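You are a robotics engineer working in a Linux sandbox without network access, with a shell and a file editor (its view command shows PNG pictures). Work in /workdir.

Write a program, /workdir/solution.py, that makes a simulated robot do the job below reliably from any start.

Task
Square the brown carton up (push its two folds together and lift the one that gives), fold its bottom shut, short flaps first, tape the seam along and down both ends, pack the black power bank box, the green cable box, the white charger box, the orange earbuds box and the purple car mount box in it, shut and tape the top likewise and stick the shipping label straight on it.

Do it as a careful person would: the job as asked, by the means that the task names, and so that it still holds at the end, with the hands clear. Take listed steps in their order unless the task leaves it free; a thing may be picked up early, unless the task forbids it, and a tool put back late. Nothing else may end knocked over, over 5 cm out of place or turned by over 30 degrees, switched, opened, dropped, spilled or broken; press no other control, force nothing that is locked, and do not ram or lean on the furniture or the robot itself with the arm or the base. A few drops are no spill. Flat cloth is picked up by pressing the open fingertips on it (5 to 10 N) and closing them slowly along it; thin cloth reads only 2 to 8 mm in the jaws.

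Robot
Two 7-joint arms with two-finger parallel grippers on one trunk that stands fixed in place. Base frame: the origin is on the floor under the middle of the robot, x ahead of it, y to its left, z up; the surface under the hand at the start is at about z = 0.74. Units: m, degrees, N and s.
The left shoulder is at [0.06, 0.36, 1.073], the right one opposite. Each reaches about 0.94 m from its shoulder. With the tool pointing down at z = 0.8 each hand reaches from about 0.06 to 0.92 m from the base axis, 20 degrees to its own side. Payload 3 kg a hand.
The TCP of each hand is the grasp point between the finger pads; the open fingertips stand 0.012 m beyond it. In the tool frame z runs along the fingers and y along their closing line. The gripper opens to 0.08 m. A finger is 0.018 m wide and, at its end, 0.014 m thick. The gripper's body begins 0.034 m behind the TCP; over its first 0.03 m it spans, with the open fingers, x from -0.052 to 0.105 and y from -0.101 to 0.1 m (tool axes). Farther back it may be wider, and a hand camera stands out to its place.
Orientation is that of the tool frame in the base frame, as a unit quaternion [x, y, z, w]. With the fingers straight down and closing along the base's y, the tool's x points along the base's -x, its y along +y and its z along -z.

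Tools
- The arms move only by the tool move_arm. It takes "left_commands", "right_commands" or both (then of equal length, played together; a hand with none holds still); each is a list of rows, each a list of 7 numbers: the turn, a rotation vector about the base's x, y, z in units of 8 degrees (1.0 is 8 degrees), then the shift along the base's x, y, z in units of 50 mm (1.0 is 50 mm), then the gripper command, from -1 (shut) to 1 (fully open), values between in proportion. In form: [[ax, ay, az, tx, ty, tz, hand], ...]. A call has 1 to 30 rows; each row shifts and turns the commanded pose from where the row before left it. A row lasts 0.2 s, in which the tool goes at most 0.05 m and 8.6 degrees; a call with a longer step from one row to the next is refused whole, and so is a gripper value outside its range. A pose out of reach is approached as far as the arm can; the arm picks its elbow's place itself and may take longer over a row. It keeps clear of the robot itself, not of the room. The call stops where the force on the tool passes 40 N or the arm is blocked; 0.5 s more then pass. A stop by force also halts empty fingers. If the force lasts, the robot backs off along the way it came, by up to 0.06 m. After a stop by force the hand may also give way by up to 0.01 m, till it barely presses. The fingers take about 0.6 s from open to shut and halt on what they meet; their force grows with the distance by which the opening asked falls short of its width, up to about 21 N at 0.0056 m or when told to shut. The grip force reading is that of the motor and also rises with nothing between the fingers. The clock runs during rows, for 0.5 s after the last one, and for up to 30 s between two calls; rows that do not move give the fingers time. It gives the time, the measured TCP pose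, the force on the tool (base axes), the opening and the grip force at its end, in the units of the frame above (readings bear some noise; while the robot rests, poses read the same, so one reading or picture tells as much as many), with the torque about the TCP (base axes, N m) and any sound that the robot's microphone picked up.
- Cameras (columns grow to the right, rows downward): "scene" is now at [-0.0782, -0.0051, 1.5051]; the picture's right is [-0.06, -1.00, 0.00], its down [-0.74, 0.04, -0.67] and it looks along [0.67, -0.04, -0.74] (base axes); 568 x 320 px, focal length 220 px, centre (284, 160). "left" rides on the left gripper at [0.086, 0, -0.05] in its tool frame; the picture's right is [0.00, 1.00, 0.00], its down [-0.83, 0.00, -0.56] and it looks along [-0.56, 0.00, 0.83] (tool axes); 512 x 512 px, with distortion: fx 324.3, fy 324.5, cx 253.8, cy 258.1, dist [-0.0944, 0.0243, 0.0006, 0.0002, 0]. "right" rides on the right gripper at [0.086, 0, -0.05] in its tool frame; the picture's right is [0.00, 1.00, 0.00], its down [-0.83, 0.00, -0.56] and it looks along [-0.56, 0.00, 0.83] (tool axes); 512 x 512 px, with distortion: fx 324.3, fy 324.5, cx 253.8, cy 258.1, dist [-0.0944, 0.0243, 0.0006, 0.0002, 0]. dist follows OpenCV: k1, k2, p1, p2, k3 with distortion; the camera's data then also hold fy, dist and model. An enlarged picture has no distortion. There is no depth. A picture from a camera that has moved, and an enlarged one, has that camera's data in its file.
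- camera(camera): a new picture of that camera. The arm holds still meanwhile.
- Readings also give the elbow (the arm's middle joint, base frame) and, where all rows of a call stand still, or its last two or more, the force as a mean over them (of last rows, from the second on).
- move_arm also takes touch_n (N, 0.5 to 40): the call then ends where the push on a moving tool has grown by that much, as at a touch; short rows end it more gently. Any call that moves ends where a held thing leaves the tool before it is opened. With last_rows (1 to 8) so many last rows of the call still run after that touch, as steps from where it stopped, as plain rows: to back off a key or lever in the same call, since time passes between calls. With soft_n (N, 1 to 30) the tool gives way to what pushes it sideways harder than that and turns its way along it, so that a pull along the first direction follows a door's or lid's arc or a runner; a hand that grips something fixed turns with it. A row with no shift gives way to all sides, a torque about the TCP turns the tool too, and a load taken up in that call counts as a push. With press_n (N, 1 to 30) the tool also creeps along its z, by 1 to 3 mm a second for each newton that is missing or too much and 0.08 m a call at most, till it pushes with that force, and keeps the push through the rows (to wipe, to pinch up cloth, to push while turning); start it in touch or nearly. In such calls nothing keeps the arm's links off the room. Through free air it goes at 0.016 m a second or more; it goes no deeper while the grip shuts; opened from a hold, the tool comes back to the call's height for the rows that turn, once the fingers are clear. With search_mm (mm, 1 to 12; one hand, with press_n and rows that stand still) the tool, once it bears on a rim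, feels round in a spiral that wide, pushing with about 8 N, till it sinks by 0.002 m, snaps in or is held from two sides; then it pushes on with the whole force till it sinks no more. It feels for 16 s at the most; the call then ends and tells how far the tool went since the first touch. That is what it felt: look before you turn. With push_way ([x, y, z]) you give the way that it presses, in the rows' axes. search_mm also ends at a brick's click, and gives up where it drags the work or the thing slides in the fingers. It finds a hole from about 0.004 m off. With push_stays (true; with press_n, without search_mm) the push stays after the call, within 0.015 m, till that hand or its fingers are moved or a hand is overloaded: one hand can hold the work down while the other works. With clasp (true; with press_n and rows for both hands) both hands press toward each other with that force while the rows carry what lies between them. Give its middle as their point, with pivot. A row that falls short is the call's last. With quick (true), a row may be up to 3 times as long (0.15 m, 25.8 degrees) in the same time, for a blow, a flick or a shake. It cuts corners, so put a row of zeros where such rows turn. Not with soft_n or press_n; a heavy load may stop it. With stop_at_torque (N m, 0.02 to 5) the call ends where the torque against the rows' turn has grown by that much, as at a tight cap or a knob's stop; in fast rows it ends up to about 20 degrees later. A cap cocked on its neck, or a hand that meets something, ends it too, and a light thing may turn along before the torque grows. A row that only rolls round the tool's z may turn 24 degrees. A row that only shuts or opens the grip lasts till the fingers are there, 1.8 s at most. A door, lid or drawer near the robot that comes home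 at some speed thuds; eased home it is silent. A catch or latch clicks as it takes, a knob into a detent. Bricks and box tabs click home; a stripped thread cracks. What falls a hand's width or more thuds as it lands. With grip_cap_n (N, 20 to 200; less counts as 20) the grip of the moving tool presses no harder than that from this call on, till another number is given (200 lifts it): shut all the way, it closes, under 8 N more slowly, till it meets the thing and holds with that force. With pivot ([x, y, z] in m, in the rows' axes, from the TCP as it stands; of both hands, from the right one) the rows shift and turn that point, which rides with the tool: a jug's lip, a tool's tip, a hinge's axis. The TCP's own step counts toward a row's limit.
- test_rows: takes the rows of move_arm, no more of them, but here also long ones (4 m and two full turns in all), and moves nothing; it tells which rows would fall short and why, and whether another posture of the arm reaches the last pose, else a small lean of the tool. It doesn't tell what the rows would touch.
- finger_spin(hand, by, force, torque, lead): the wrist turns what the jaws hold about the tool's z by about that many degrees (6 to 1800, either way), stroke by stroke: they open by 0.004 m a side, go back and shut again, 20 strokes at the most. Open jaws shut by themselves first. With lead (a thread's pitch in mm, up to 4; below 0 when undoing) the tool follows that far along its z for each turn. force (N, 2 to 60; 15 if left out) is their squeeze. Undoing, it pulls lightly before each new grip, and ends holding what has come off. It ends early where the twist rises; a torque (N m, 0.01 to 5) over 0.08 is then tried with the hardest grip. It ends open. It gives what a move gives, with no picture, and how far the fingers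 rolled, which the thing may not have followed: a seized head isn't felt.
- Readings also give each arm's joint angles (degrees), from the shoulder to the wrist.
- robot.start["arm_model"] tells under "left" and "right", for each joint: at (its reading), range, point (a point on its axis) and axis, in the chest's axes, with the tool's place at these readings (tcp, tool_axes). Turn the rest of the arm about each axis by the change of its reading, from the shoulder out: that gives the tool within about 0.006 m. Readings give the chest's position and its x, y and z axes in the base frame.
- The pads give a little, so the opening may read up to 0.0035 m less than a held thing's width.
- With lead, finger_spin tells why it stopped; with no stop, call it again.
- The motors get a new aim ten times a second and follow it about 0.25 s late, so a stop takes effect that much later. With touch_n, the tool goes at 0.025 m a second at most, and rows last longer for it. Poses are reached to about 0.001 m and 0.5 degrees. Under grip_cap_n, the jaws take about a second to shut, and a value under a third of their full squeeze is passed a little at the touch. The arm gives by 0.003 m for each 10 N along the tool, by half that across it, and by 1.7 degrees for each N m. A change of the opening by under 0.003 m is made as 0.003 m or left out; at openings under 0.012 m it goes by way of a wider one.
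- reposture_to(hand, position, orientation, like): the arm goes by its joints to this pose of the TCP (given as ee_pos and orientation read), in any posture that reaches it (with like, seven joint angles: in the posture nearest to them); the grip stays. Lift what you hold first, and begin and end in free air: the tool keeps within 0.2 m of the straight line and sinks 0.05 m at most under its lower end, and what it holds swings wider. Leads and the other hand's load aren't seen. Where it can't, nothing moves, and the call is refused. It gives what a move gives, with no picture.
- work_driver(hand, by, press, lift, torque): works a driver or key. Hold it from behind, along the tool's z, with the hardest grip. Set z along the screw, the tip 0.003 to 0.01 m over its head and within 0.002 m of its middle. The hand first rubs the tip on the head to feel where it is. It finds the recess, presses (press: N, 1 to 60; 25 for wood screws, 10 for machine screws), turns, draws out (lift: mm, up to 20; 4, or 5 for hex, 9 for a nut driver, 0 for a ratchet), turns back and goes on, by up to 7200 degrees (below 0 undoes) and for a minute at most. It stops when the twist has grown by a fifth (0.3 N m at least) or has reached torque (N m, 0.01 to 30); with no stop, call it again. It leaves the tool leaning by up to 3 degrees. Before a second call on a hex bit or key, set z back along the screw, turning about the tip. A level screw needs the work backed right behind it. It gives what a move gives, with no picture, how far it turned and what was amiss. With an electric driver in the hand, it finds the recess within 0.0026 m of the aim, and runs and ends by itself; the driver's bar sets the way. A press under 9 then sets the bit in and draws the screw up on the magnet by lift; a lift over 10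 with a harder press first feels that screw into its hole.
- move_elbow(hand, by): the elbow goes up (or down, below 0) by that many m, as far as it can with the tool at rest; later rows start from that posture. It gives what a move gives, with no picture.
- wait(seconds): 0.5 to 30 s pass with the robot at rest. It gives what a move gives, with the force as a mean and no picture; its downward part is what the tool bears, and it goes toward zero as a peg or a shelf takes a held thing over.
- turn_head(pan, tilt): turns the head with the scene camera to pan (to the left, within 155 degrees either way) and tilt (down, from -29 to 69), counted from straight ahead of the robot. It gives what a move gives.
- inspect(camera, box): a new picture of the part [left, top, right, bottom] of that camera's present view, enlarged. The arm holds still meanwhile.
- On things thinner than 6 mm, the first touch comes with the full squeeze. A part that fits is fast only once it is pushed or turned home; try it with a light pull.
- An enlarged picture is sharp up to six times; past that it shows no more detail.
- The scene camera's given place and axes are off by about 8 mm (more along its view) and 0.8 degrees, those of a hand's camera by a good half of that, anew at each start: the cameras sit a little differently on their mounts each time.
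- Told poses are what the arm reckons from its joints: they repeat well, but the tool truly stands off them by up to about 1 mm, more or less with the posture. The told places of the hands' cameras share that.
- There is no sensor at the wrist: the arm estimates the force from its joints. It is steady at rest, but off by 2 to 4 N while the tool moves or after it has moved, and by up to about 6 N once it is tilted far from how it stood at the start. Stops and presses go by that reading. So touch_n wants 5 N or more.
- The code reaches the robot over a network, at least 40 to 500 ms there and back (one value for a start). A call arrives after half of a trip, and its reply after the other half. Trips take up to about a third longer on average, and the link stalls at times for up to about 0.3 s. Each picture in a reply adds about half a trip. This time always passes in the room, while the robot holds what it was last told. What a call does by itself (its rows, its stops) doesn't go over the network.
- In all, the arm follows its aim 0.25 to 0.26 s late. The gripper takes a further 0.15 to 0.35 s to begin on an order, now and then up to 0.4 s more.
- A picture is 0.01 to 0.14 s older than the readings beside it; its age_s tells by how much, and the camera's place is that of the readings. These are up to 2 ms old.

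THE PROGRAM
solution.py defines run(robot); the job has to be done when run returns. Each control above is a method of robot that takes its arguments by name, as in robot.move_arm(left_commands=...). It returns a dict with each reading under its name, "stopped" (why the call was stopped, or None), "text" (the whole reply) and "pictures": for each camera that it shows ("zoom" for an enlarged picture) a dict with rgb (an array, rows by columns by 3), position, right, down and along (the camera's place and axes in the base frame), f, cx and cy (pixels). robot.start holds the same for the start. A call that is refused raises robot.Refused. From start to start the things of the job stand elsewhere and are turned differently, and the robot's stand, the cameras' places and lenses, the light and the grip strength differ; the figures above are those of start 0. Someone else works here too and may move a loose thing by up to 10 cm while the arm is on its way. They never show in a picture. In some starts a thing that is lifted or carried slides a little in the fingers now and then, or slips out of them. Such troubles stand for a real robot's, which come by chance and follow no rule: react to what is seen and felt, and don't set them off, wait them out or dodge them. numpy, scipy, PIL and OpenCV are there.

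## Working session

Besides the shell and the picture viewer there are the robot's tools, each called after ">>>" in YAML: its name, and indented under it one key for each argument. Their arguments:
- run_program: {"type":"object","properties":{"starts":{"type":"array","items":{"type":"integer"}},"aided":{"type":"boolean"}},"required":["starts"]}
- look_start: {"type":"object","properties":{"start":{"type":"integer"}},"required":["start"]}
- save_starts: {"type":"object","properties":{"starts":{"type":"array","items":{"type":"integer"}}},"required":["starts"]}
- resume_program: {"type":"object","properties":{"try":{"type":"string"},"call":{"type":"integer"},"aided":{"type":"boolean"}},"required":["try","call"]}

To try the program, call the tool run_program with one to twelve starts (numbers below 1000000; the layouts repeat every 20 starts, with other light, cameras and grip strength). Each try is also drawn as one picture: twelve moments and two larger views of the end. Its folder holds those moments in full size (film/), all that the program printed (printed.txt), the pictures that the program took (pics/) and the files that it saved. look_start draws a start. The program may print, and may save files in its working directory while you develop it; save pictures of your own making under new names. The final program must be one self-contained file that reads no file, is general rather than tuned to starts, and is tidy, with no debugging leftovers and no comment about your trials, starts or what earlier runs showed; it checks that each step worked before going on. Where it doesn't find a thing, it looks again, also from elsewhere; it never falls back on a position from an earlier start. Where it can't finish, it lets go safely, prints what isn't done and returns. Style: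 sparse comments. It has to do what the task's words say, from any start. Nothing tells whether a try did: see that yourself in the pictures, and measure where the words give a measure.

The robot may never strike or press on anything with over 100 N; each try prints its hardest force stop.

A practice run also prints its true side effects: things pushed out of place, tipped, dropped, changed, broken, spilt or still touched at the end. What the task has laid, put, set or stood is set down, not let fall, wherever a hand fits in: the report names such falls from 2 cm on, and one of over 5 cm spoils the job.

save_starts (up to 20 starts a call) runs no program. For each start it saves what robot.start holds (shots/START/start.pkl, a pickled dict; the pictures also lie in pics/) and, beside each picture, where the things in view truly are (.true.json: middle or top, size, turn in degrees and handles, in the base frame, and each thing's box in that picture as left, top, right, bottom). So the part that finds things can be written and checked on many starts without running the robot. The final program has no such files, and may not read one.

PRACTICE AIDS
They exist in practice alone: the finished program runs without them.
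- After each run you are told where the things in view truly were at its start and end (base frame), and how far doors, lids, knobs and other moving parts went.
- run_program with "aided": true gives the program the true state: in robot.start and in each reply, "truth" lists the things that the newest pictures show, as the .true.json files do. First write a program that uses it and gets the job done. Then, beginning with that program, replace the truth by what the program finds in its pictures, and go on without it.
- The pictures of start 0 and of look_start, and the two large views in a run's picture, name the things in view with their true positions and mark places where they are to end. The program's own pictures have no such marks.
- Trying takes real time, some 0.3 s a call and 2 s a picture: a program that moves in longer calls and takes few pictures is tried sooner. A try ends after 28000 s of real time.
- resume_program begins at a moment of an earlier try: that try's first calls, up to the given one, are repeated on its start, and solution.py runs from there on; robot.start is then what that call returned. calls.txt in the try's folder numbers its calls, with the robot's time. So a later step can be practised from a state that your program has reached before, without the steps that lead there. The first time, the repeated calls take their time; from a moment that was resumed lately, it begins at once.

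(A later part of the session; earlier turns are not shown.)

```bash
cd /workdir; cat dev/p3_job.py
```

```text
from p2_vision import *

SKEW = -10  # the carton's turn while it is folded, packed and taped at its far end
PITCH = 27  # the lean of the hand that packs
# for each box: the hand's roll when it lets go, and the height of what it is laid on
STOWAGE = {'black power bank box': (22, 0), 'green cable box': (-18, 0.008), 'white charger box': (0, -0.003),
           'orange earbuds box': (22, 0.03), 'purple car mount box': (0, 0.03)}


class Job(Eyes):
    """K is the carton's frame: at the middle of its upper rim, x along the seam."""

    def local(self, T, d):
        return shifted(T, self.K[:3, :3] @ d)

    def squeeze(self, across):
        return (self.load('left') - self.load('right')) @ across / 2

    # ---- squaring up

    def centre_blank(self):
        def press(s, C, z):
            return C @ pose([0, -0.075 + s * 0.12, z + 0.0235 - 0.0015 * s], aim(-Z, s * Y))

        goal = flat(self.edge + 0.13, self.side + 0.045, TABLE, 0)
        self.go(*[press(s, self.blank, 0.1) for s in SIDES], over=0.95, grip=dict(left=0.04, right=0.04))
        for _ in range(4):
            self.see_blank()
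            C = self.blank
            distance, angle = apart(C, goal)
            if distance < 0.012 and angle < 3:
                return
            self.pairs(press, (C, 0.1), (C, 0.012), speed=0.15, free=True)
            self.pairs(press, (C, -0.003), speed=0.04, rest=2)
            self.pairs(press, *[(between(C, goal, t), -0.003) for t in (0.25, 0.5, 0.75, 1)], speed=0.06, rest=1)
            self.pairs(press, (goal, 0.1), free=True)
            self.blank = goal
        raise Stuck('the flat carton does not slide to a free place')

    def open_blank(self):
        C, tight = self.blank, -0.001

        def folds(s, opened, rolled, slid=0, out=0, up=0):
            """A finger's side on one of the two folds, while the tube opens and rolls over its right fold."""
            if s > 0:
                p = [0, 0.218 * cosd(rolled), 0.218 * sind(rolled) + 0.004]
                tilt, deep = max(0, opened - rolled - 37), 0.0095
            else:
                p = [0, -0.149 * cosd(opened - rolled), 0.149 * sind(opened - rolled) + 0.003]
                tilt = np.interp(opened, [10, 30], [-6, 0]) + max(0, rolled - 35)
                deep = np.interp(opened, [14, 45], [0.0115, 0.006])
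            p = np.add(p, [-0.01, -0.108 + 0.127 * slid + s * (out + tight * (opened < 65)), up])
            return C @ pose(p, turn(X, -s * tilt) @ aim(-Z, s * Y)) @ pose([0.009, 0, -deep])

        self.pairs(folds, (0, 0, 0, 0.01, 0.07), (0, 0, 0, 0.01, 0.012), speed=0.15, free=True)
        self.pairs(folds, (0, 0, 0, 0.01), (0, 0), speed=0.03, rest=2)
        while (lack := 8.5 - self.squeeze(C[:3, 1])) > 1.2 and tight > -0.006:
            tight -= min(lack / 2700, 0.002)
            self.pairs(folds, (0, 0), speed=0.03, rest=2)
        self.pairs(folds, (8, 8), (14, 11), (22, 13), speed=0.04, rest=2)
        if self.squeeze(C[:3, 1]) < 5:
            raise Stuck('the fingers slid off the folds')
        self.pairs(folds, (30, 15), (38, 17), (45, 19), (53, 22), (60, 24), (70, 27), (80, 30), (90, 34), (98, 38, 0.1),
                   (106, 43, 0.2), (114, 48, 0.3), (122, 53, 0.4), (130, 57, 0.5), (134, 60, 0.5), speed=0.065, rest=20)
        self.pairs(folds, (125, 63, 0.6), (115, 67, 0.7), (105, 71, 0.85), (96, 74, 1), (88, 76, 1), speed=0.07, rest=1)
        self.move(shifted(self.cmd['left'], 0.05 * Y), shifted(self.cmd['right'], -0.03 * Y), speed=0.04)
        self.move(shifted(self.cmd['left'], [0, 0.04, 0.02]), shifted(self.cmd['right'], [0, -0.01, 0.14]), free=True)
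        self.see_tube(C @ pose([0, -0.061, END]))

    def clasp(self, s, frame, grasp, out):
        """A hand whose fingertips meet a long wall."""
        x, z, roll, pitch = grasp
        return frame @ pose([x, s * (SIDE + out), z], turn(Y, roll) @ turn(X, s * pitch) @ aim(-s * Y, Z)) @ TIP

    def tumble(self, begin, end, grasp, reach, lift):
        """Clasps the carton and turns it a quarter round its short axis, top away from the robot."""
        def way(t):
            T = between(begin, end, t)
            T[2, 3] = TABLE + reach[0] * cosd(90 * t) + reach[1] * sind(90 * t) + lift
            return T @ pose(R=turn(Y, 90 * t))

        self.pairs(self.clasp, (begin, grasp, 0.022), speed=0.1, free=True)
        self.pairs(self.clasp, (begin, grasp, 0.004), speed=0.05)
        for out in (-0.005, -0.007, -0.009):
            self.pairs(self.clasp, (begin, grasp, out), speed=0.02, rest=2)
            if self.squeeze(begin[:3, 1]) > 6:
                break
        else:
            raise Stuck('the carton is not between the hands')
        final = end @ pose(R=turn(Y, 90))
        self.pairs(self.clasp, *[(way(t), grasp, out) for t in np.linspace(0, 1, 13)], speed=0.1, rest=1)
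        self.pairs(self.clasp, (final, grasp, out), speed=0.03, rest=2)
        self.pairs(self.clasp, (final, grasp, 0.035), speed=0.04, free=True)

    def stand_up(self):
        begin, grasp = self.tube, (-0.005, 0.045, -90, 0)
        near = [self.clasp(1, begin, grasp, 0.11), self.clasp(-1, begin, grasp, 0.03)]
        self.move(*[[shifted(T, 0.05 * Z), T] for T in near], grip=dict(left=0.06, right=0.06))
        end = flat(self.edge + 0.12, self.lane, TABLE + 0.127, SKEW)
        self.tumble(begin, end, grasp, (END, 0.127), 0.015)
        self.K, self.flaps = end @ pose(0.05 * Z), [0, 0, 0, 0]
        self.see_carton()

    # ---- folding

    def fold_shorts(self):
        def hand(s, x, z):
            lean = about(np.array([-s * (x - 0.047), 0, z]), Y, -7 if s > 0 else 2)
            return self.K @ lean @ pose([-s * x, 0, z], aim(-Z, s * Y)) @ TIP

        self.go(*[hand(s, 0.142, 0.103) for s in SIDES], over=self.K[2, 3] + 0.143, grip=dict(left=0, right=0))
        self.pairs(hand, (0.142, 0.06), (0.131, 0.06), speed=0.1)
        for gap in (0.03, 0.055, 0.08):
            self.grip(left=gap, right=gap)
        self.pairs(hand, (0.121, 0.044), (0.116, 0.029), (0.116, 0.009), (0.12, 0.001), (0.127, -0.004), (0.127, -0.018),
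                   speed=0.06, rest=12)
        self.pairs(hand, (0.127, 0.1))
        self.move(*[self.local(self.cmd[h], [0, s * 0.17, 0.02]) for h, s in zip(HANDS, SIDES)], free=True)
        self.flaps[2:] = 64, 64
        self.see_carton()
        if min(self.flaps[2:]) < 45:
            raise Stuck('a short flap stays up')

    def fold_longs(self):
        def tips(z):
            return self.K @ pose([0, 0.04, z], aim(-Z, Y)) @ TIP

        def right(a, lift=0, r=0.0725):
            off = np.interp(a, [35, 50, 60, 70, 80, 90], [0, 0.002, 0.0036, 0.006, 0.007, 0.003])
            tilt = np.interp(a, [0, 35, 50, 60, 70, 80, 90], [12, 34, 38, 42, 45, 48, 50])
            p = [0.085, r * sind(a) - off * cosd(a) - HINGE, r * cosd(a) + off * sind(a) + lift]
            return self.K @ pose(p, aim([0, sind(tilt), -cosd(tilt)], -Y)) @ TIP

        def left(a, lift=0):
            r = np.interp(a, [50, 90], [0.0725, 0.077])
            return self.K @ pose([-0.07, HINGE - r * sind(a), r * cosd(a) + lift], DOWN) @ TIP

        rest = self.flaps[1] - 1
        self.move([self.local(tips(0.12), 0.13 * Y), tips(0.1)], [self.local(right(rest, 0.05), -0.1 * Y), right(rest, 0.03)],
                  grip=dict(left=0.08, right=0), free=True)
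        self.move([tips(0.04), tips(-0.007)], speed=0.08, rest=2)
        self.move(right=[right(a) for a in np.linspace(rest, 35, 9)], speed=0.04, rest=1)
        self.move([tips(0.01), self.local(tips(0.1), [-0.04, 0.003, 0]), self.local(tips(0.1), [-0.06, 0.12, 0.01])])
        self.move(right=[right(a) for a in range(40, 91, 5)] + [right(90, r=0.066)], speed=0.05, rest=1)
        self.go(self.local(left(self.flaps[0], 0.035), 0.1 * Y), grip=dict(left=0))
        self.move(left(self.flaps[0], 0.035), free=True)
        self.flaps[1:] = 90, 90, 90
        self.see_carton()
        rest = self.flaps[0]
        self.move([left(rest, 0.015)] + [left(a) for a in np.linspace(rest, 84, 13)] + [left(90, 0.002)], speed=0.045, rest=1)
        self.grip(left=0.02, rest=2)
        self.cmd['left'] = self.tcp('left')
        self.bear('left', left(90, 0.001), -Z, 10)
        self.move(right=[self.local(self.cmd['right'], d) for d in ([0, -0.02, 0.03], [0, -0.15, 0.09])], speed=0.15, free=True)
        self.flaps[0] = 90
        self.see_carton()
        if min(self.flaps) < 80:
            raise Stuck('a long flap stays up')

    # ---- taping

    def in_hand(self, droop=None):
        """The TCP in the gun's frame."""
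        return pose(self.held, turn(Y, -(self.droop if droop is None else droop)) @ DOWN)

    def gun(self, x, z, lean, twist=0, frame=None, droop=None):
        """The TCP for a roller at x, z, a handle that leans toward +x, and a gun that has twisted so far in the jaws."""
        R = np.column_stack([-Z, X, -Y]) @ turn(Z, -lean)
        G = (self.K if frame is None else frame) @ pose([x, 0, z], R) @ pose(-ROLLER)
        return G @ about(self.held, Z, -twist) @ self.in_hand(droop)

    def take_gun(self):
        def grasp(roll):
            return self.G @ pose(self.held, turn(X, roll) @ self.in_hand()[:3, :3])

        self.park('right')
        self.held, self.droop = np.array([-0.033, -0.0165, 0.006]), -9
        self.go(right=shifted(grasp(-10), 0.1 * Z), over=self.K[2, 3] + 0.1, grip=dict(right=0.055))
        self.see_gun()
        self.move(right=[shifted(grasp(-10), 0.08 * Z), grasp(-10)], speed=0.1)
        self.move(grip=dict(right=0), rest=5, grip_cap_n=22)
        self.move(right=shifted(grasp(0), 0.1 * Z), speed=0.06, rest=1)
        if abs(self.gap('right') - 0.022) > 0.004:
            raise Stuck('the tape gun is not in the hand')
        self.move(right=shifted(grasp(0), 0.24 * Z))
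        spot = flat(np.clip(self.G[0, 3], 0.52, 0.6), self.G[1, 3] - 0.02, TABLE, -45)

        def stand(z, droop):
            return self.gun(0, 0, -10, frame=spot @ pose(z * Z, turn(X, -22)), droop=droop)

        self.go(right=stand(0.08, 0))
        self.see_held_gun()
        for _ in range(3):
            if self.droop < -5:
                break
            # the gun sags in the jaws: stand it on its roller and turn the hand back
            self.move(right=stand(0.032, self.droop), speed=0.1, free=True)
            self.bear('right', stand(0.018, self.droop), -Z, 8)
            pressed = self.cmd['right'] @ inv(stand(0, self.droop))
            self.move(right=pressed @ stand(0, -8), spin=25, rest=2)
            self.move(right=stand(0.06, -8), speed=0.06, free=True)
            self.droop = -9
            self.see_held_gun()
        self.move(right=stand(self.K[2, 3] - TABLE + 0.06, self.droop))
        self.move(right=self.gun(0.16, 0.05, 15), free=True)
        self.see_held_gun()

    def track(self, *marks, speed=0.035):
        """Leads the roller through marks: x and z on the carton, its normal there, lean, twist and clearance."""
        way = []
        for mark in marks:
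            a, b = self.mark, np.r_[mark, [0] * (6 - len(mark))]
            n = int(max(abs(b - a)[2] / 15, abs(b - a)[3] / 5)) + 1
            for x, z, normal, lean, twist, clear in np.linspace(a, b, n + 1)[1:]:
                way.append(self.gun(x + (0.01 + clear) * sind(normal), z + (0.01 + clear) * cosd(normal), lean, twist))
            self.mark = b
        self.move(right=way, speed=speed, spin=26, rest=2)
        return self.heard

    def twist(self):
        return max(0, self.gap('right') - self.slack) / 0.00031

    def tape_far_end(self):
        self.mark = np.array([END, -0.058, 90, 45, 0, 0.016])
        self.move(right=[self.gun(0.15, 0.02, 45), self.gun(END + 0.026, -0.058, 45)], speed=0.1, free=True)
        self.slack = self.gap('right')
        for twist in np.arange(2, 9):
            self.track((END, -0.058, 90, 45, twist))
            if self.twist() > 1:
                break
        self.track((END, -0.04, 90, 45, twist + 1.5))
        self.track((END, TOP, 90, 40, twist + 4))
        self.track((END, TOP, 90, 35, twist + 4, 0.002), (END, TOP, 30, 25, 2, 0.012), (END - 0.007, TOP, 0, 25, 0, 0.014))

    def tape_first_stretch(self):
        self.settle('right')
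        self.see_held_gun()
        twist = self.twist()
        self.track((END - 0.007, TOP, 0, 25, twist, 0.012), (END - 0.007, TOP, 0, 25, twist, -0.002))
        self.track((END - 0.025, TOP, 0, 25, -2, -0.001))
        self.track((0.03, TOP, 0, 22, -3.5))
        self.track((0.03, TOP, 0, 22, -3.5, 0.004), (0.036, TOP, 0, 20, 0, 0.012))

    def side_press(self, z):
        return self.K @ pose([0, 0.06, z + 0.005], aim([0, -sind(25), -cosd(25)], Y)) @ TIP

    def make_room(self):
        """Slides the half-taped carton away from the trunk and moves the left hand off the seam."""
        hold = self.K @ pose([-0.07, 0, 0], DOWN) @ TIP
        self.move(shifted(hold, 0.014 * Z), speed=0.06)
        self.move(grip=dict(left=0.06), rest=2, free=True)
        self.bear('left', hold, -Z, 12)
        goal = flat(min(0.62, self.edge + 0.275), min(0.07, self.side + 0.07), self.K[2, 3], 0)
        way = [between(self.K, goal, t) @ inv(self.K) for t in (0.33, 0.67, 1)]
        self.move(*[[T @ self.cmd[h] for T in way] for h in HANDS], speed=0.06, rest=2)
        self.K = goal
        self.move([shifted(self.cmd['left'], 0.04 * Z), self.local(self.cmd['left'], [0, 0.13, 0.04])])
        self.go(self.local(self.side_press(0.04), [-0.03, 0.07, 0]), grip=dict(left=0.07))
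        self.see_carton()
        self.move(self.side_press(0.015), speed=0.12, free=True)
        self.bear('left', self.side_press(0), -Z, 14)
        self.settle('right')
        self.see_held_gun()

    def tape_near_end(self):
        self.track((0.05, TOP, 0, 22, 0, 0.012), (0.05, TOP, 0, 22, -2.5))
        self.track((-0.095, TOP, 0, 25, -4))
        self.track((-END, TOP, 0, 22, -4.3), (-END, TOP, -45, 8, -5.3), (-END, TOP, -90, -8, -6.3))
        self.track((-END, -0.005, -90, -22, -7), (-END, -0.012, -90, -38, -7.7))
        self.track((-END, -0.022, -90, -60, -8.7), (-END, -0.032, -90, -66, -9.7))
        self.track((-END, -0.06, -90, -62, -12))
        for lean in (-52, -47, -43, -39, -35):
            if 'snap' in self.track((-END, -0.06, -90, lean, -12)):
                break
        self.move(right=[self.gun(-0.15, -0.055, -40, -6), self.gun(-0.15, 0.04, -35, -6)], speed=0.1, free=True)
        self.move([self.side_press(0.04), self.local(self.side_press(0.12), 0.1 * Y)], free=True)

    def return_gun(self):
        G = shifted(self.gun_home, 0.02 * Y)
        spot = G @ self.in_hand(3)
        self.move(right=self.local(self.cmd['right'], [0.1, -0.15, 0.03]))
        self.go(right=shifted(spot, 0.12 * Z), over=self.K[2, 3] + 0.13)
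        self.move(right=shifted(spot, 0.07 * Z), speed=0.1)
        self.move(right=spot, speed=0.04, rest=3)
        self.grip(right=0.05, rest=3)
        self.move(right=shifted(spot, 0.12 * Z), speed=0.1, free=True)
        self.G = G
        self.see_gun()
        self.park(*HANDS)
        self.see_carton()

    # ---- packing

    def flip(self):
        begin, grasp = self.K @ pose(-0.05 * Z), (-0.06, 0.008, -20, 0)
        self.go(*[self.clasp(s, begin, grasp, 0.05) for s in SIDES], over=1.0, grip=dict(left=0.06, right=0.06))
        middle = flat(self.edge + 0.2, self.lane, TABLE + END, 0)
        self.tumble(begin, middle, grasp, (0.127, END), 0.012)
        self.pairs(self.clasp, *[(middle, (-0.06 * t, 0.06 - 0.01 * t, 70 - 160 * t, 8 * t), 0.035) for t in np.linspace(0, 1, 5)])
        end = flat(self.edge + 0.105, self.lane, TABLE + 0.0525, SKEW)
        self.tumble(middle, end, (-0.06, 0.05, -90, 8), (END, 0.0525), 0.012)
        self.move(*[self.local(self.cmd[h], [0, s * 0.03, 0.15]) for h, s in zip(HANDS, SIDES)], free=True)
        self.K, self.flaps = end @ pose(0.0505 * Z), [0, 0, 0, 0]
        self.see_carton()

    def splay(self):
        def hand(s, a, lift=0):
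            r, tilt = 0.062, np.interp(a, [-18, 0, 40], [17, 10, 0])
            p = [0, s * (0.068 + r * sind(a) - 0.002 * cosd(a)), r * cosd(a) + 0.002 * sind(a) + lift]
            return self.K @ pose(p, turn(X, -s * tilt) @ aim(-Z, s * Y)) @ TIP

        self.go(*[hand(s, -18, 0.045) for s in SIDES], over=0.98, grip=dict(left=0.06, right=0.06))
        self.pairs(hand, (-18,), speed=0.1)
        self.pairs(hand, *[(a,) for a in range(-10, 71, 10)], speed=0.05, rest=5)
        self.pairs(hand, (35, 0.01), (30, 0.07), speed=0.1)
        self.park(*HANDS)
        self.flaps[:2] = -34, -34
        self.see_carton()
        if max(self.flaps[:2]) > -24:
            raise Stuck('a long flap stays in the way')

    def in_carton(self, roll, z):
        return self.K @ pose([0.064 * sind(roll), 0.018, z - 0.095], turn(Y, -roll) @ turn(X, PITCH) @ aim(-Z, Y))

    def pack(self, name):
        (width, _, height), (roll, level) = BOXES[name], STOWAGE[name]
        far = 1 if self.boxes[name][0, 3] > 0.6 else -1
        hold = pose(0.002 * Z, turn(Y, -far * PITCH) @ aim(-Z, far * X))
        self.go(shifted(self.boxes[name] @ hold, 0.07 * Z), over=0.985, grip=dict(left=0.08))
        self.see_box(name)
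        grasp = self.boxes[name] @ hold
        self.move([shifted(grasp, 0.06 * Z), grasp], speed=0.1)
        self.grip(left=0, rest=2)
        self.move(shifted(grasp, 0.03 * Z), speed=0.08)
        self.go(self.in_carton(0, 0.23), over=0.985)
        self.see_held_box(name)
        if abs(self.gap('left') - width) > 0.006:
            raise Stuck(f'the {name} is not in the hand')
        z = level + 0.002 + (height + 0.002) * cosd(roll) + width / 2 * abs(sind(roll))
        self.move(self.in_carton(0, z + 0.04), speed=0.12)
        self.move([self.in_carton(roll * k, z + 0.04 - 0.03 * k) for k in (0.33, 0.67, 1)] + [self.in_carton(roll, z)],
                  speed=0.05, spin=25, rest=1)
        self.grip(left=0.08 if roll else width + 0.012, rest=1)
        if roll:
            # the hand's body keeps it from the end walls, so opening jaws push the box there
            top, low = max(level, 0) + height, level + 0.028 if level > 0.02 else 0.027
            self.move([self.in_carton(roll * k, top + 0.033) for k in (1, 0.5, 0)], speed=0.06, spin=25)
            self.grip(left=0)
            back = -np.sign(roll) * 10
            self.move([self.in_carton(back, top + 0.025), self.in_carton(back, low), self.in_carton(0, low)], speed=0.05)
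            for gap in (0.022, 0.044, 0.066):
                self.grip(left=gap)
        self.move(self.in_carton(0, 0.23), grip=dict(left=0.05) if roll else None, speed=0.15, free=True)
        self.see_packed(name)

    def unsplay(self):
        def hand(s, y, z):
            return self.K @ pose([0, s * y, z], aim(-Z, s * Y)) @ TIP

        self.go(*[hand(s, 0.15, 0.1) for s in SIDES], over=0.98, grip=dict(left=0.06, right=0.06))
        self.pairs(hand, (0.15, 0.048), (0.135, 0.048), speed=0.1)
        self.pairs(hand, (0.088, 0.05), (0.079, 0.05), speed=0.04, rest=5)
        self.pairs(hand, (0.12, 0.05), (0.13, 0.12), speed=0.1, free=True)
        self.flaps[:2] = -7, -7
        self.see_carton()

    # ---- labelling

    @staticmethod
    def pinch(frame, y, z, pitch):
        return frame @ pose([-0.05, y, z], aim([0, cosd(pitch), -sind(pitch)], -X))

    def take_label(self):
        self.see_label()
        L = self.label
        self.move(right=pose([0.45, -0.5, 1.1], DOWN), grip=dict(right=0.04))
        self.repose('right', self.pinch(L, -0.08, 0.12, 35), [-40, 20, 0, 120, 35, 90, -70])
        self.move(right=self.pinch(L, -0.08, 0.001, 35), free=True)
        self.see_label()
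        L = self.label
        self.move(right=[self.pinch(L, -0.08, 0.001, 35), self.pinch(L, -0.031, 0.001, 35), self.pinch(L, -0.031, 0.011, 31)],
                  speed=0.04, rest=1)
        self.grip(right=0, rest=3)
        self.move(right=self.pinch(L, -0.031, 0.06, 25), speed=0.04)
        self.move(right=self.pinch(L, -0.031, 0.14, 6), speed=0.1, rest=1)

    def stick_label(self):
        S = self.K @ pose([0, -0.03, TOP])

        def thumb(x, z):
            return S @ pose([x, 0, z], DOWN) @ TIP

        self.move(right=[self.pinch(S, -0.06, 0.11, 6), self.pinch(S, -0.031, 0.05, 6)], free=True)
        self.go(thumb(0.04, 0.11), over=0.98, grip=dict(left=0.04))
        F = S @ inv(self.see_held_label(S))
        self.move(right=[self.pinch(F, -0.031, 0.05, 6), self.pinch(F, -0.031, 0.025, 6)], speed=0.03, rest=1)
        self.move(thumb(0.04, 0.012), speed=0.1)
        self.bear('left', thumb(0.04, 0), -Z, 8)
        down = at(inv(S), self.cmd['left'][:3, 3])[2] - 0.012
        self.move(right=self.pinch(F, -0.031, 0.031, 6), grip=dict(right=0.012), speed=0.01, rest=2)
        self.move(right=self.pinch(F, -0.065, 0.031, 6), speed=0.03, rest=1)
        self.move(right=self.pinch(F, -0.17, 0.1, 10))
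        for gap, stations in ((0.04, (0.046, 0.023, 0, -0.023, -0.046)), (0.012, (-0.046, -0.015, 0.015, 0.046))):
            self.move(shifted(self.cmd['left'], 0.012 * Z), speed=0.06)
            self.grip(left=gap)
            for x in stations:
                self.move([thumb(x, 0.01), thumb(x, down)], speed=0.05, rest=2)
                self.move(thumb(x, 0.01), speed=0.06)
        self.move(thumb(0.03, 0.16), grip=dict(left=0.08), free=True)
        self.see_stuck_label(S)
        self.park(*HANDS)

    def steps(self):
        seal = [self.take_gun, self.tape_far_end, self.tape_first_stretch, self.make_room, self.tape_near_end, self.return_gun]
        return [self.survey, self.centre_blank, self.open_blank, self.stand_up, self.fold_shorts, self.fold_longs, *seal,
                self.flip, self.splay, *[lambda name=name: self.pack(name) for name in STOWAGE],
                self.fold_shorts, self.unsplay, self.fold_longs, *seal, self.take_label, self.stick_label]
```

```bash
cd /workdir; sed -n 1,300p dev/p2_vision.py
```

```text
from p1_core import *

TABLE = 0.74
END, SIDE, HINGE, TOP = 0.1138, 0.0787, 0.077, 0.0025
ROLLER = np.array([0.1415, -0.0505, 0])
BOXES = {'black power bank box': (0.056, 0.1, 0.028), 'green cable box': (0.042, 0.1, 0.024),
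         'white charger box': (0.052, 0.07, 0.034), 'orange earbuds box': (0.052, 0.052, 0.03),
         'purple car mount box': (0.05, 0.062, 0.034)}
CAMERAS = (*HANDS, 'scene')
# log green, log red over green, log blue over green; and their spreads
COLOURS = {'black': ((4.2, 0.02, 0), (0.6, 0.1, 0.1)), 'green': ((4.9, -0.6, -0.36), (0.7, 0.3, 0.2)),
           'white': ((5.5, 0.02, -0.02), (0.25, 0.07, 0.07)), 'orange': ((4.9, 0.52, -0.95), (0.7, 0.18, 0.3)),
           'purple': ((4.6, 0.38, 0.3), (0.7, 0.2, 0.16)), 'red': ((4.4, 0.8, -0.06), (0.7, 0.25, 0.12)),
           'brown': ((4.9, 0.23, -0.3), (0.4, 0.08, 0.09)), 'blue': ((5.1, -0.08, 0.06), (0.4, 0.06, 0.06))}


class View:
    """A picture with its camera's place; fix is the shift and turn by which the camera sits off its mount."""

    def __init__(self, camera, picture, fix=np.zeros(6), screens=()):
        self.camera, self.rgb, self.screens = camera, picture['rgb'], list(screens)
        self.size = np.array(self.rgb.shape[1::-1])
        self.f = np.array([picture['f'], picture.get('fy') or picture['f']])
        self.centre = np.array([picture['cx'], picture['cy']]) - 0.5
        self.dist = np.zeros(5) if picture.get('dist') is None else np.array(picture['dist'], float)
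        self.told = pose(picture['position'], np.column_stack([picture[k] for k in ('right', 'down', 'along')]))
        self.log = cv2.GaussianBlur(np.log(self.rgb.astype(np.float32) + 12), (0, 0), 0.7)
        self.mend(fix)

    def mend(self, fix):
        self.pose = self.told @ pose(fix[:3], Rotation.from_rotvec(fix[3:]).as_matrix())
        self.origin = self.pose[:3, 3]

    def pixels(self, points):
        """Where points show; those far out of the picture get a place outside it."""
        x, y, z = np.moveaxis((points - self.origin) @ self.pose[:3, :3], -1, 0)
        x, y = np.clip([x, y] / np.maximum(z, 1e-4), -1.7, 1.7)
        (k1, k2, p1, p2, _), r = self.dist, x * x + y * y
        s = 1 + r * (k1 + r * k2)
        return np.stack([x * s + 2 * p1 * x * y + p2 * (r + 2 * x * x), y * s + 2 * p2 * x * y + p1 * (r + 2 * y * y)], -1) * self.f + self.centre

    def rays(self, pixels):
        xy = cv2.undistortPoints(((pixels - self.centre) / self.f)[:, None], np.eye(3), self.dist)[:, 0]
        return unit(np.c_[xy, np.ones(len(xy))])

    def shows(self, pixels, margin=2):
        return ((pixels > margin) & (pixels < self.size - 1 - margin)).all(-1)

    def sample(self, pixels):
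        """Log colours at pixels (rows, columns, 2); not a number outside the picture."""
        return cv2.remap(self.log, pixels.astype(np.float32), None, cv2.INTER_LINEAR, borderValue=(np.nan,) * 3)


def calibrate(views):
    """How each camera sits off its mount: rays to features that two views share have to meet."""
    def features(view):
        found, looks = sift.detectAndCompute(cv2.cvtColor(view.rgb, cv2.COLOR_RGB2GRAY), None)
        if len(found) < 8:
            return np.zeros((2, 3)), np.zeros((2, 128))
        return view.rays(np.array([k.pt for k in found])), np.sqrt(looks / looks.sum(1, keepdims=True))

    def meet(a, ra, b, rb):
        n, d = np.cross(ra, rb), b - a
        s = np.sum(n * n, 1) + 1e-12
        ta, tb = (np.sum(np.cross(d, r) * n, 1) / s for r in (rb, ra))
        return np.sum(d * n, 1) / np.sqrt(s) / (np.hypot(ta, tb) + 1e-9), ta, tb

    def placed(poses, index, rays):
        return poses[index, :3, 3], np.einsum('nij,nj->ni', poses[index, :3, :3], rays)

    def misses(x):
        for view in views:
            view.mend(x.reshape(3, 6)[CAMERAS.index(view.camera)])
        poses = np.array([view.pose for view in views])
        return meet(*placed(poses, first, ra), *placed(poses, second, rb))[0]

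    sift, pairs = cv2.SIFT_create(1200, contrastThreshold=0.015, enable_precise_upscale=True), []
    seen = [features(view) for view in views]
    for i, j in combinations(range(len(views)), 2):
        A, B, alike = views[i].told, views[j].told, seen[i][1] @ seen[j][1].T
        best, top = alike.argmax(1), np.partition(alike, -2)[:, -2:]
        ok = (alike.argmax(0)[best] == np.arange(len(best))) & (1 - top[:, 1] < 0.7 * (1 - top[:, 0]))
        ra, rb = seen[i][0][ok], seen[j][0][best[ok]]
        miss, ta, tb = meet(A[:3, 3], ra @ A[:3, :3].T, B[:3, 3], rb @ B[:3, :3].T)
        ok = (abs(miss) < 0.03) & (np.minimum(ta, tb) > 0.17) & (ta < 2)
        if apart(A, B)[0] > 0.04 and ok.sum() >= 6:
            pairs += [(i, j, a, b, min(1, 5 / np.sqrt(ok.sum()))) for a, b in zip(ra[ok], rb[ok])]
    if len(pairs) < 200:
        raise Stuck('the cameras share too little to be calibrated')
    first, second, ra, rb, weight = map(np.array, zip(*pairs))
    x, spread = np.zeros(18), np.repeat([0.003, 0.005, 0.003, 0.005, 0.006, 0.009], 3)
    for scale in (0.01, 0.004, 0.002, 0.0015):
        def costs(x):
            e = misses(x) / scale
            return np.r_[weight * np.sign(e) * np.sqrt(np.log1p(e * e)), x / spread]
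        x = least_squares(costs, x, x_scale=spread, max_nfev=8).x
    misses(x)
    return dict(zip(CAMERAS, x.reshape(3, 6)))


# ---- models: lists of prisms, each a pose and a shape (half sizes; a round one has no width)

def block(T, x, y, z):
    low, high = np.array([x, y, z], float).T
    return T @ pose((low + high) / 2), tuple((high - low) / 2)


def disc(T, x, y, radius, z):
    return T @ pose([x, y, np.mean(z)]), (radius, 0, np.ptp(z) / 2)


@lru_cache(maxsize=500)
def outline(shape):
    """A prism's edges in short pieces, and the normals and offsets of its faces."""
    a, b, h = shape
    if b:
        corners = np.array([[a, b], [-a, b], [-a, -b], [a, -b]])
    else:
        corners = a * np.column_stack([f(np.linspace(0, 360, 16 if a > 0.02 else 8, endpoint=False)) for f in (cosd, sind)])
    after = np.roll(corners, -1, 0)
    lines = [((*p, z), (*q, z)) for p, q in zip(corners, after) for z in {h, -h}]
    lines += [((*p, -h), (*p, h)) for p in corners if b]
    pieces = []
    for p, q in np.array(lines):
        if norm(q - p) > 0.007:
            marks = np.linspace(p, q, int(norm(q - p) / 0.025) + 2)
            pieces += zip(marks, marks[1:])
    normals = np.cross(unit(np.c_[after - corners, np.zeros(len(corners))]), Z)
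    return np.array(pieces), np.vstack([normals, Z, -Z]), np.r_[np.sum(normals[:, :2] * corners, 1), h, h]


def pieces_of(solids):
    return np.concatenate([at(T, outline(shape)[0]) for T, shape in solids])


def hidden(origin, points, solids):
    covered, reach = np.zeros(len(points), bool), norm(points - origin, axis=1)
    for T, shape in solids:
        _, normals, offsets = outline(shape)
        normals = normals @ T[:3, :3].T
        rate = unit(origin - points) @ normals.T
        t = (offsets - (points - T[:3, 3]) @ normals.T) / np.where(rate == 0, 1e-9, rate)
        enter, leave = np.where(rate < 0, t, 0).max(1), np.where(rate < 0, np.inf, t).min(1)
        covered |= np.minimum(leave, reach) - np.maximum(enter, 0) > 0.001
    return covered


def panel(T, length, inset, upper, lower):
    """A wall of the carton with its flaps; T is at its upper rim, with x outward."""
    thick, wide = (-0.0018, 0.0018), (0.0025 - length / 2, length / 2 - 0.0025)
    return [block(T, thick, (-length / 2, length / 2), (inset - 0.101, -inset)),
            block(T @ pose(-inset * Z, turn(Y, -upper)), thick, wide, (0, 0.0755)),
            block(T @ pose((inset - 0.101) * Z, turn(Y, lower)), thick, wide, (-0.0755, 0))]


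def carton_model(K, shear, flaps, lower):
    """The flaps are the left, right, near and far one; lower is the fold of those underneath."""
    across = 0.0767 * np.array([-sind(shear), cosd(shear), 0])
    walls = ((across, 90, 0.2215, 0), (-across, -90, 0.2215, 0),
             (-0.1115 * X, 180 + shear, 0.151, 0.004), (0.1115 * X, shear, 0.151, 0.004))
    return [solid for (p, yaw, length, inset), flap in zip(walls, flaps)
            for solid in panel(K @ flat(*p, yaw), length, inset, flap, lower)]


def blank_model(C):
    walls = ((0, 0.0018, 0.2215, 0), (-0.186, 0.0042, 0.149, 0.004), (-0.149, 0.0108, 0.2215, 0), (0.036, 0.008, 0.149, 0.004))
    return [solid for y, z, length, inset in walls for solid in panel(C @ pose([0.0505, y, z], turn(Y, 90)), length, inset, 0, 0)]


def gun_model(G):
    return [block(G, (-0.1525, -0.0235), (-0.027, -0.006), (-0.015, 0.015)), disc(G, 0.036, 0.0095, 0.0535, (-0.023, 0.025)),
            disc(G, 0.036, 0.0095, 0.037, (0.025, 0.0255)), disc(G, *ROLLER[:2], 0.012, (-0.025, 0.026))]


def slab(T, size):
    """A block whose top has its middle at T."""
    return block(T, (-size[1] / 2, size[1] / 2), (-size[0] / 2, size[0] / 2), (-size[2], 0))


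def box_model(B, size):
    """A box, and the patterned band at the near end of its top."""
    return [slab(B, size), slab(B @ pose(-0.43 * size[1] * X), (size[0], 0.14 * size[1], 0))]


def label_model(L, bend):
    """The outline of a label that hangs from its near end."""
    def across(T):
        return block(T, (0, 1e-5), (-0.038, 0.038), (0, 0))

    T = L @ pose(-0.057 * X)
    lines = [across(T)]
    for share in (0, 0.2, 0.41, 0.2, 0.13, 0.06):
        T = T @ pose(R=turn(Y, bend * share))
        lines += [block(T, (0, 0.019), (y, y + 1e-5), (0, 0)) for y in (-0.038, 0.038)]
        T = T @ pose(0.019 * X)
    return lines + [across(T)]


def moved(T, p):
    return T @ flat(p[0], p[1], 0, p[2])


# ---- fitting

def edges_near(views, model, p, spans, reach):
    """For each piece of edge in sight: the picture's contrast across it, and the pixels it shifts with each parameter."""
    solids = model(p)
    ends = pieces_of(solids)
    middles = np.array([ends.mean(1)] + [pieces_of(model(p + 0.01 * step)).mean(1) for step in np.diag(spans)])
    found = []
    for view in views:
        pixels = view.pixels(ends)
        along = pixels[:, 1] - pixels[:, 0]
        ok = view.shows(pixels).all(1) & (norm(along, axis=1) > 3.5)
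        ok[ok] = ~hidden(view.origin, middles[0, ok], solids + view.screens)
        if ok.any():
            normals, shifts = unit(along[ok]) @ [[0, 1], [-1, 0]], view.pixels(middles[:, ok])
            spots = view.pixels(np.linspace(*ends[ok].swapaxes(0, 1), 8, axis=1)[:, 1:-1])
            found.append((view, spots, normals, 100 * np.einsum('kni,ni->nk', shifts[1:] - shifts[0], normals)))
    if not found:
        return np.zeros((0, 3)), np.zeros((0, len(p)))
    slopes = np.concatenate([f[3] for f in found])
    radius = int(min(70, 5 + reach * np.percentile(norm(slopes, axis=1), 90)))
    steps, contrast = np.arange(-radius - 1, radius + 2), []
    for view, spots, normals, _ in found:
        line = spots[:, :, None] + normals[:, None, None] * steps[:, None]
        colours = view.sample(line.reshape(len(line), -1, 2)).reshape(*line.shape[:3], 3).mean(1)
        contrast.append(np.nan_to_num(norm(colours[:, 2:] - colours[:, :-2], axis=-1)))
    return np.concatenate(contrast), slopes


def fit(views, model, guess, spans, reaches=(1, 0.35, 0, 0)):
    """Moves a model's edges onto those in the views, within spans of the guess. Gives also the share that met one."""
    guess, spans = np.array(guess, float), np.array(spans, float)
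    u, n, share = np.zeros(len(guess)), len(guess), 0
    for reach in reaches:
        contrast, slopes = edges_near(views, model, guess + u * spans, spans, reach)
        if len(slopes) < 4:
            return guess, 0
        rows, t = np.arange(len(slopes)), np.arange(contrast.shape[1]) - contrast.shape[1] // 2
        before, after = np.roll(contrast, 1, 1), np.roll(contrast, -1, 1)
        peaks = contrast ** 2 / (contrast ** 2 + 0.1 ** 2) * ((contrast >= before) & (contrast > after))
        peaks[:, [0, -1]] = 0
        step = np.zeros(n)
        if reach:
            # try a grid of poses, then each joint of the model by itself
            ramp = t / (2.5 + 0.3 * reach * norm(slopes, axis=1))[:, None]
            near = np.maximum(np.maximum.accumulate(peaks + ramp, 1) - ramp, np.maximum.accumulate((peaks - ramp)[:, ::-1], 1)[:, ::-1] + ramp)
            grid = np.array(list(product(np.linspace(-1, 1, 9), repeat=min(n, 3)))) @ np.eye(n)[:3]
            for moves in [grid] + [np.outer(np.linspace(-1, 1, 17), axis) for axis in np.eye(n)[3:]] + [0.25 * grid]:
                tries = step + reach * moves
                index = np.clip(np.rint(tries @ slopes.T).astype(int) - t[0], 0, len(t) - 1)
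                step = tries[np.argmax(np.maximum(near[rows, index], 0).sum(1) - 0.5 * np.sum((u + tries) ** 2, 1))]
        else:
            exact = t + 0.5 * (after - before) / np.maximum(2 * contrast - before - after, 1e-6)
            for width in (3, 2, 1.5):
                pull = peaks * np.exp(-0.5 * ((exact - (slopes @ step)[:, None]) / width) ** 2)
                weight, goal = pull.max(1), exact[rows, pull.argmax(1)]
                step = np.linalg.solve(slopes.T * weight @ slopes + 4 * np.eye(n), slopes.T @ (weight * goal) - 4 * u)
            share = weight.mean()
        u += step
    return guess + u * spans, share


def search(views, model, guess, spans, rings=1, merit=lambda solids: 0):
    """The best fit from a grid of guesses over the first two parameters, and its score."""
    def scored(start, *reaches):
        p, share = fit(views, model, start, spans, *reaches)
        return p, share + merit(model(p))

    grid = np.array(list(product(range(-rings, rings + 1), repeat=2))) @ np.diag(spans)[:2] * 1.25
    return scored(max((scored(guess + offset) for offset in grid), key=lambda f: f[1])[0], (0.35, 0, 0))


def standing_out(views, solid):
    """How well a block's outline parts one even ground from other colours inside it."""
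    (T, half), scores = solid, []
    for view in views:
        rims = []
        for margin in (0.005, -0.004):
            corners = view.pixels(at(T, np.array(list(product(SIDES, repeat=3))) * np.add(half, [margin, margin, 0])))
            hull = cv2.convexHull(corners.astype(np.float32))[:, 0]
            spots = np.concatenate([np.linspace(p, q, int(norm(q - p) / 3) + 1) for p, q in zip(hull, np.roll(hull, 1, 0))])
            rims.append(tones(view.sample(spots[None])[0]))
        if not np.isnan(rims[0]).any() and not hidden(view.origin, T[None, :3, 3], view.screens)[0]:
            outer, inner = (np.exp(-0.5 * np.sum(((rim - np.median(rims[0], 0)) / [0.35, 0.06, 0.06]) ** 2, 1)) for rim in rims)
            scores.append(outer.mean() - inner.mean())
    return np.mean(scores) if scores else 0


class Plan:
    """A part of the table as seen from above, for things of one height: the median of all views."""
    CELL = 0.0025

    def __init__(self, views, z, xs, ys):
        self.z, self.corner, layers = z, np.array([xs[0], ys[0]]), []
        coarse = [int(np.ptp(r) / self.CELL / 4) + 1 for r in (xs, ys)]
        grid = np.dstack(np.meshgrid(*[np.arange(n) * 4 + 1.5 for n in coarse])) * self.CELL + self.corner
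        points = np.dstack([grid, np.full(grid.shape[:2], z)])
        for view in views:
```

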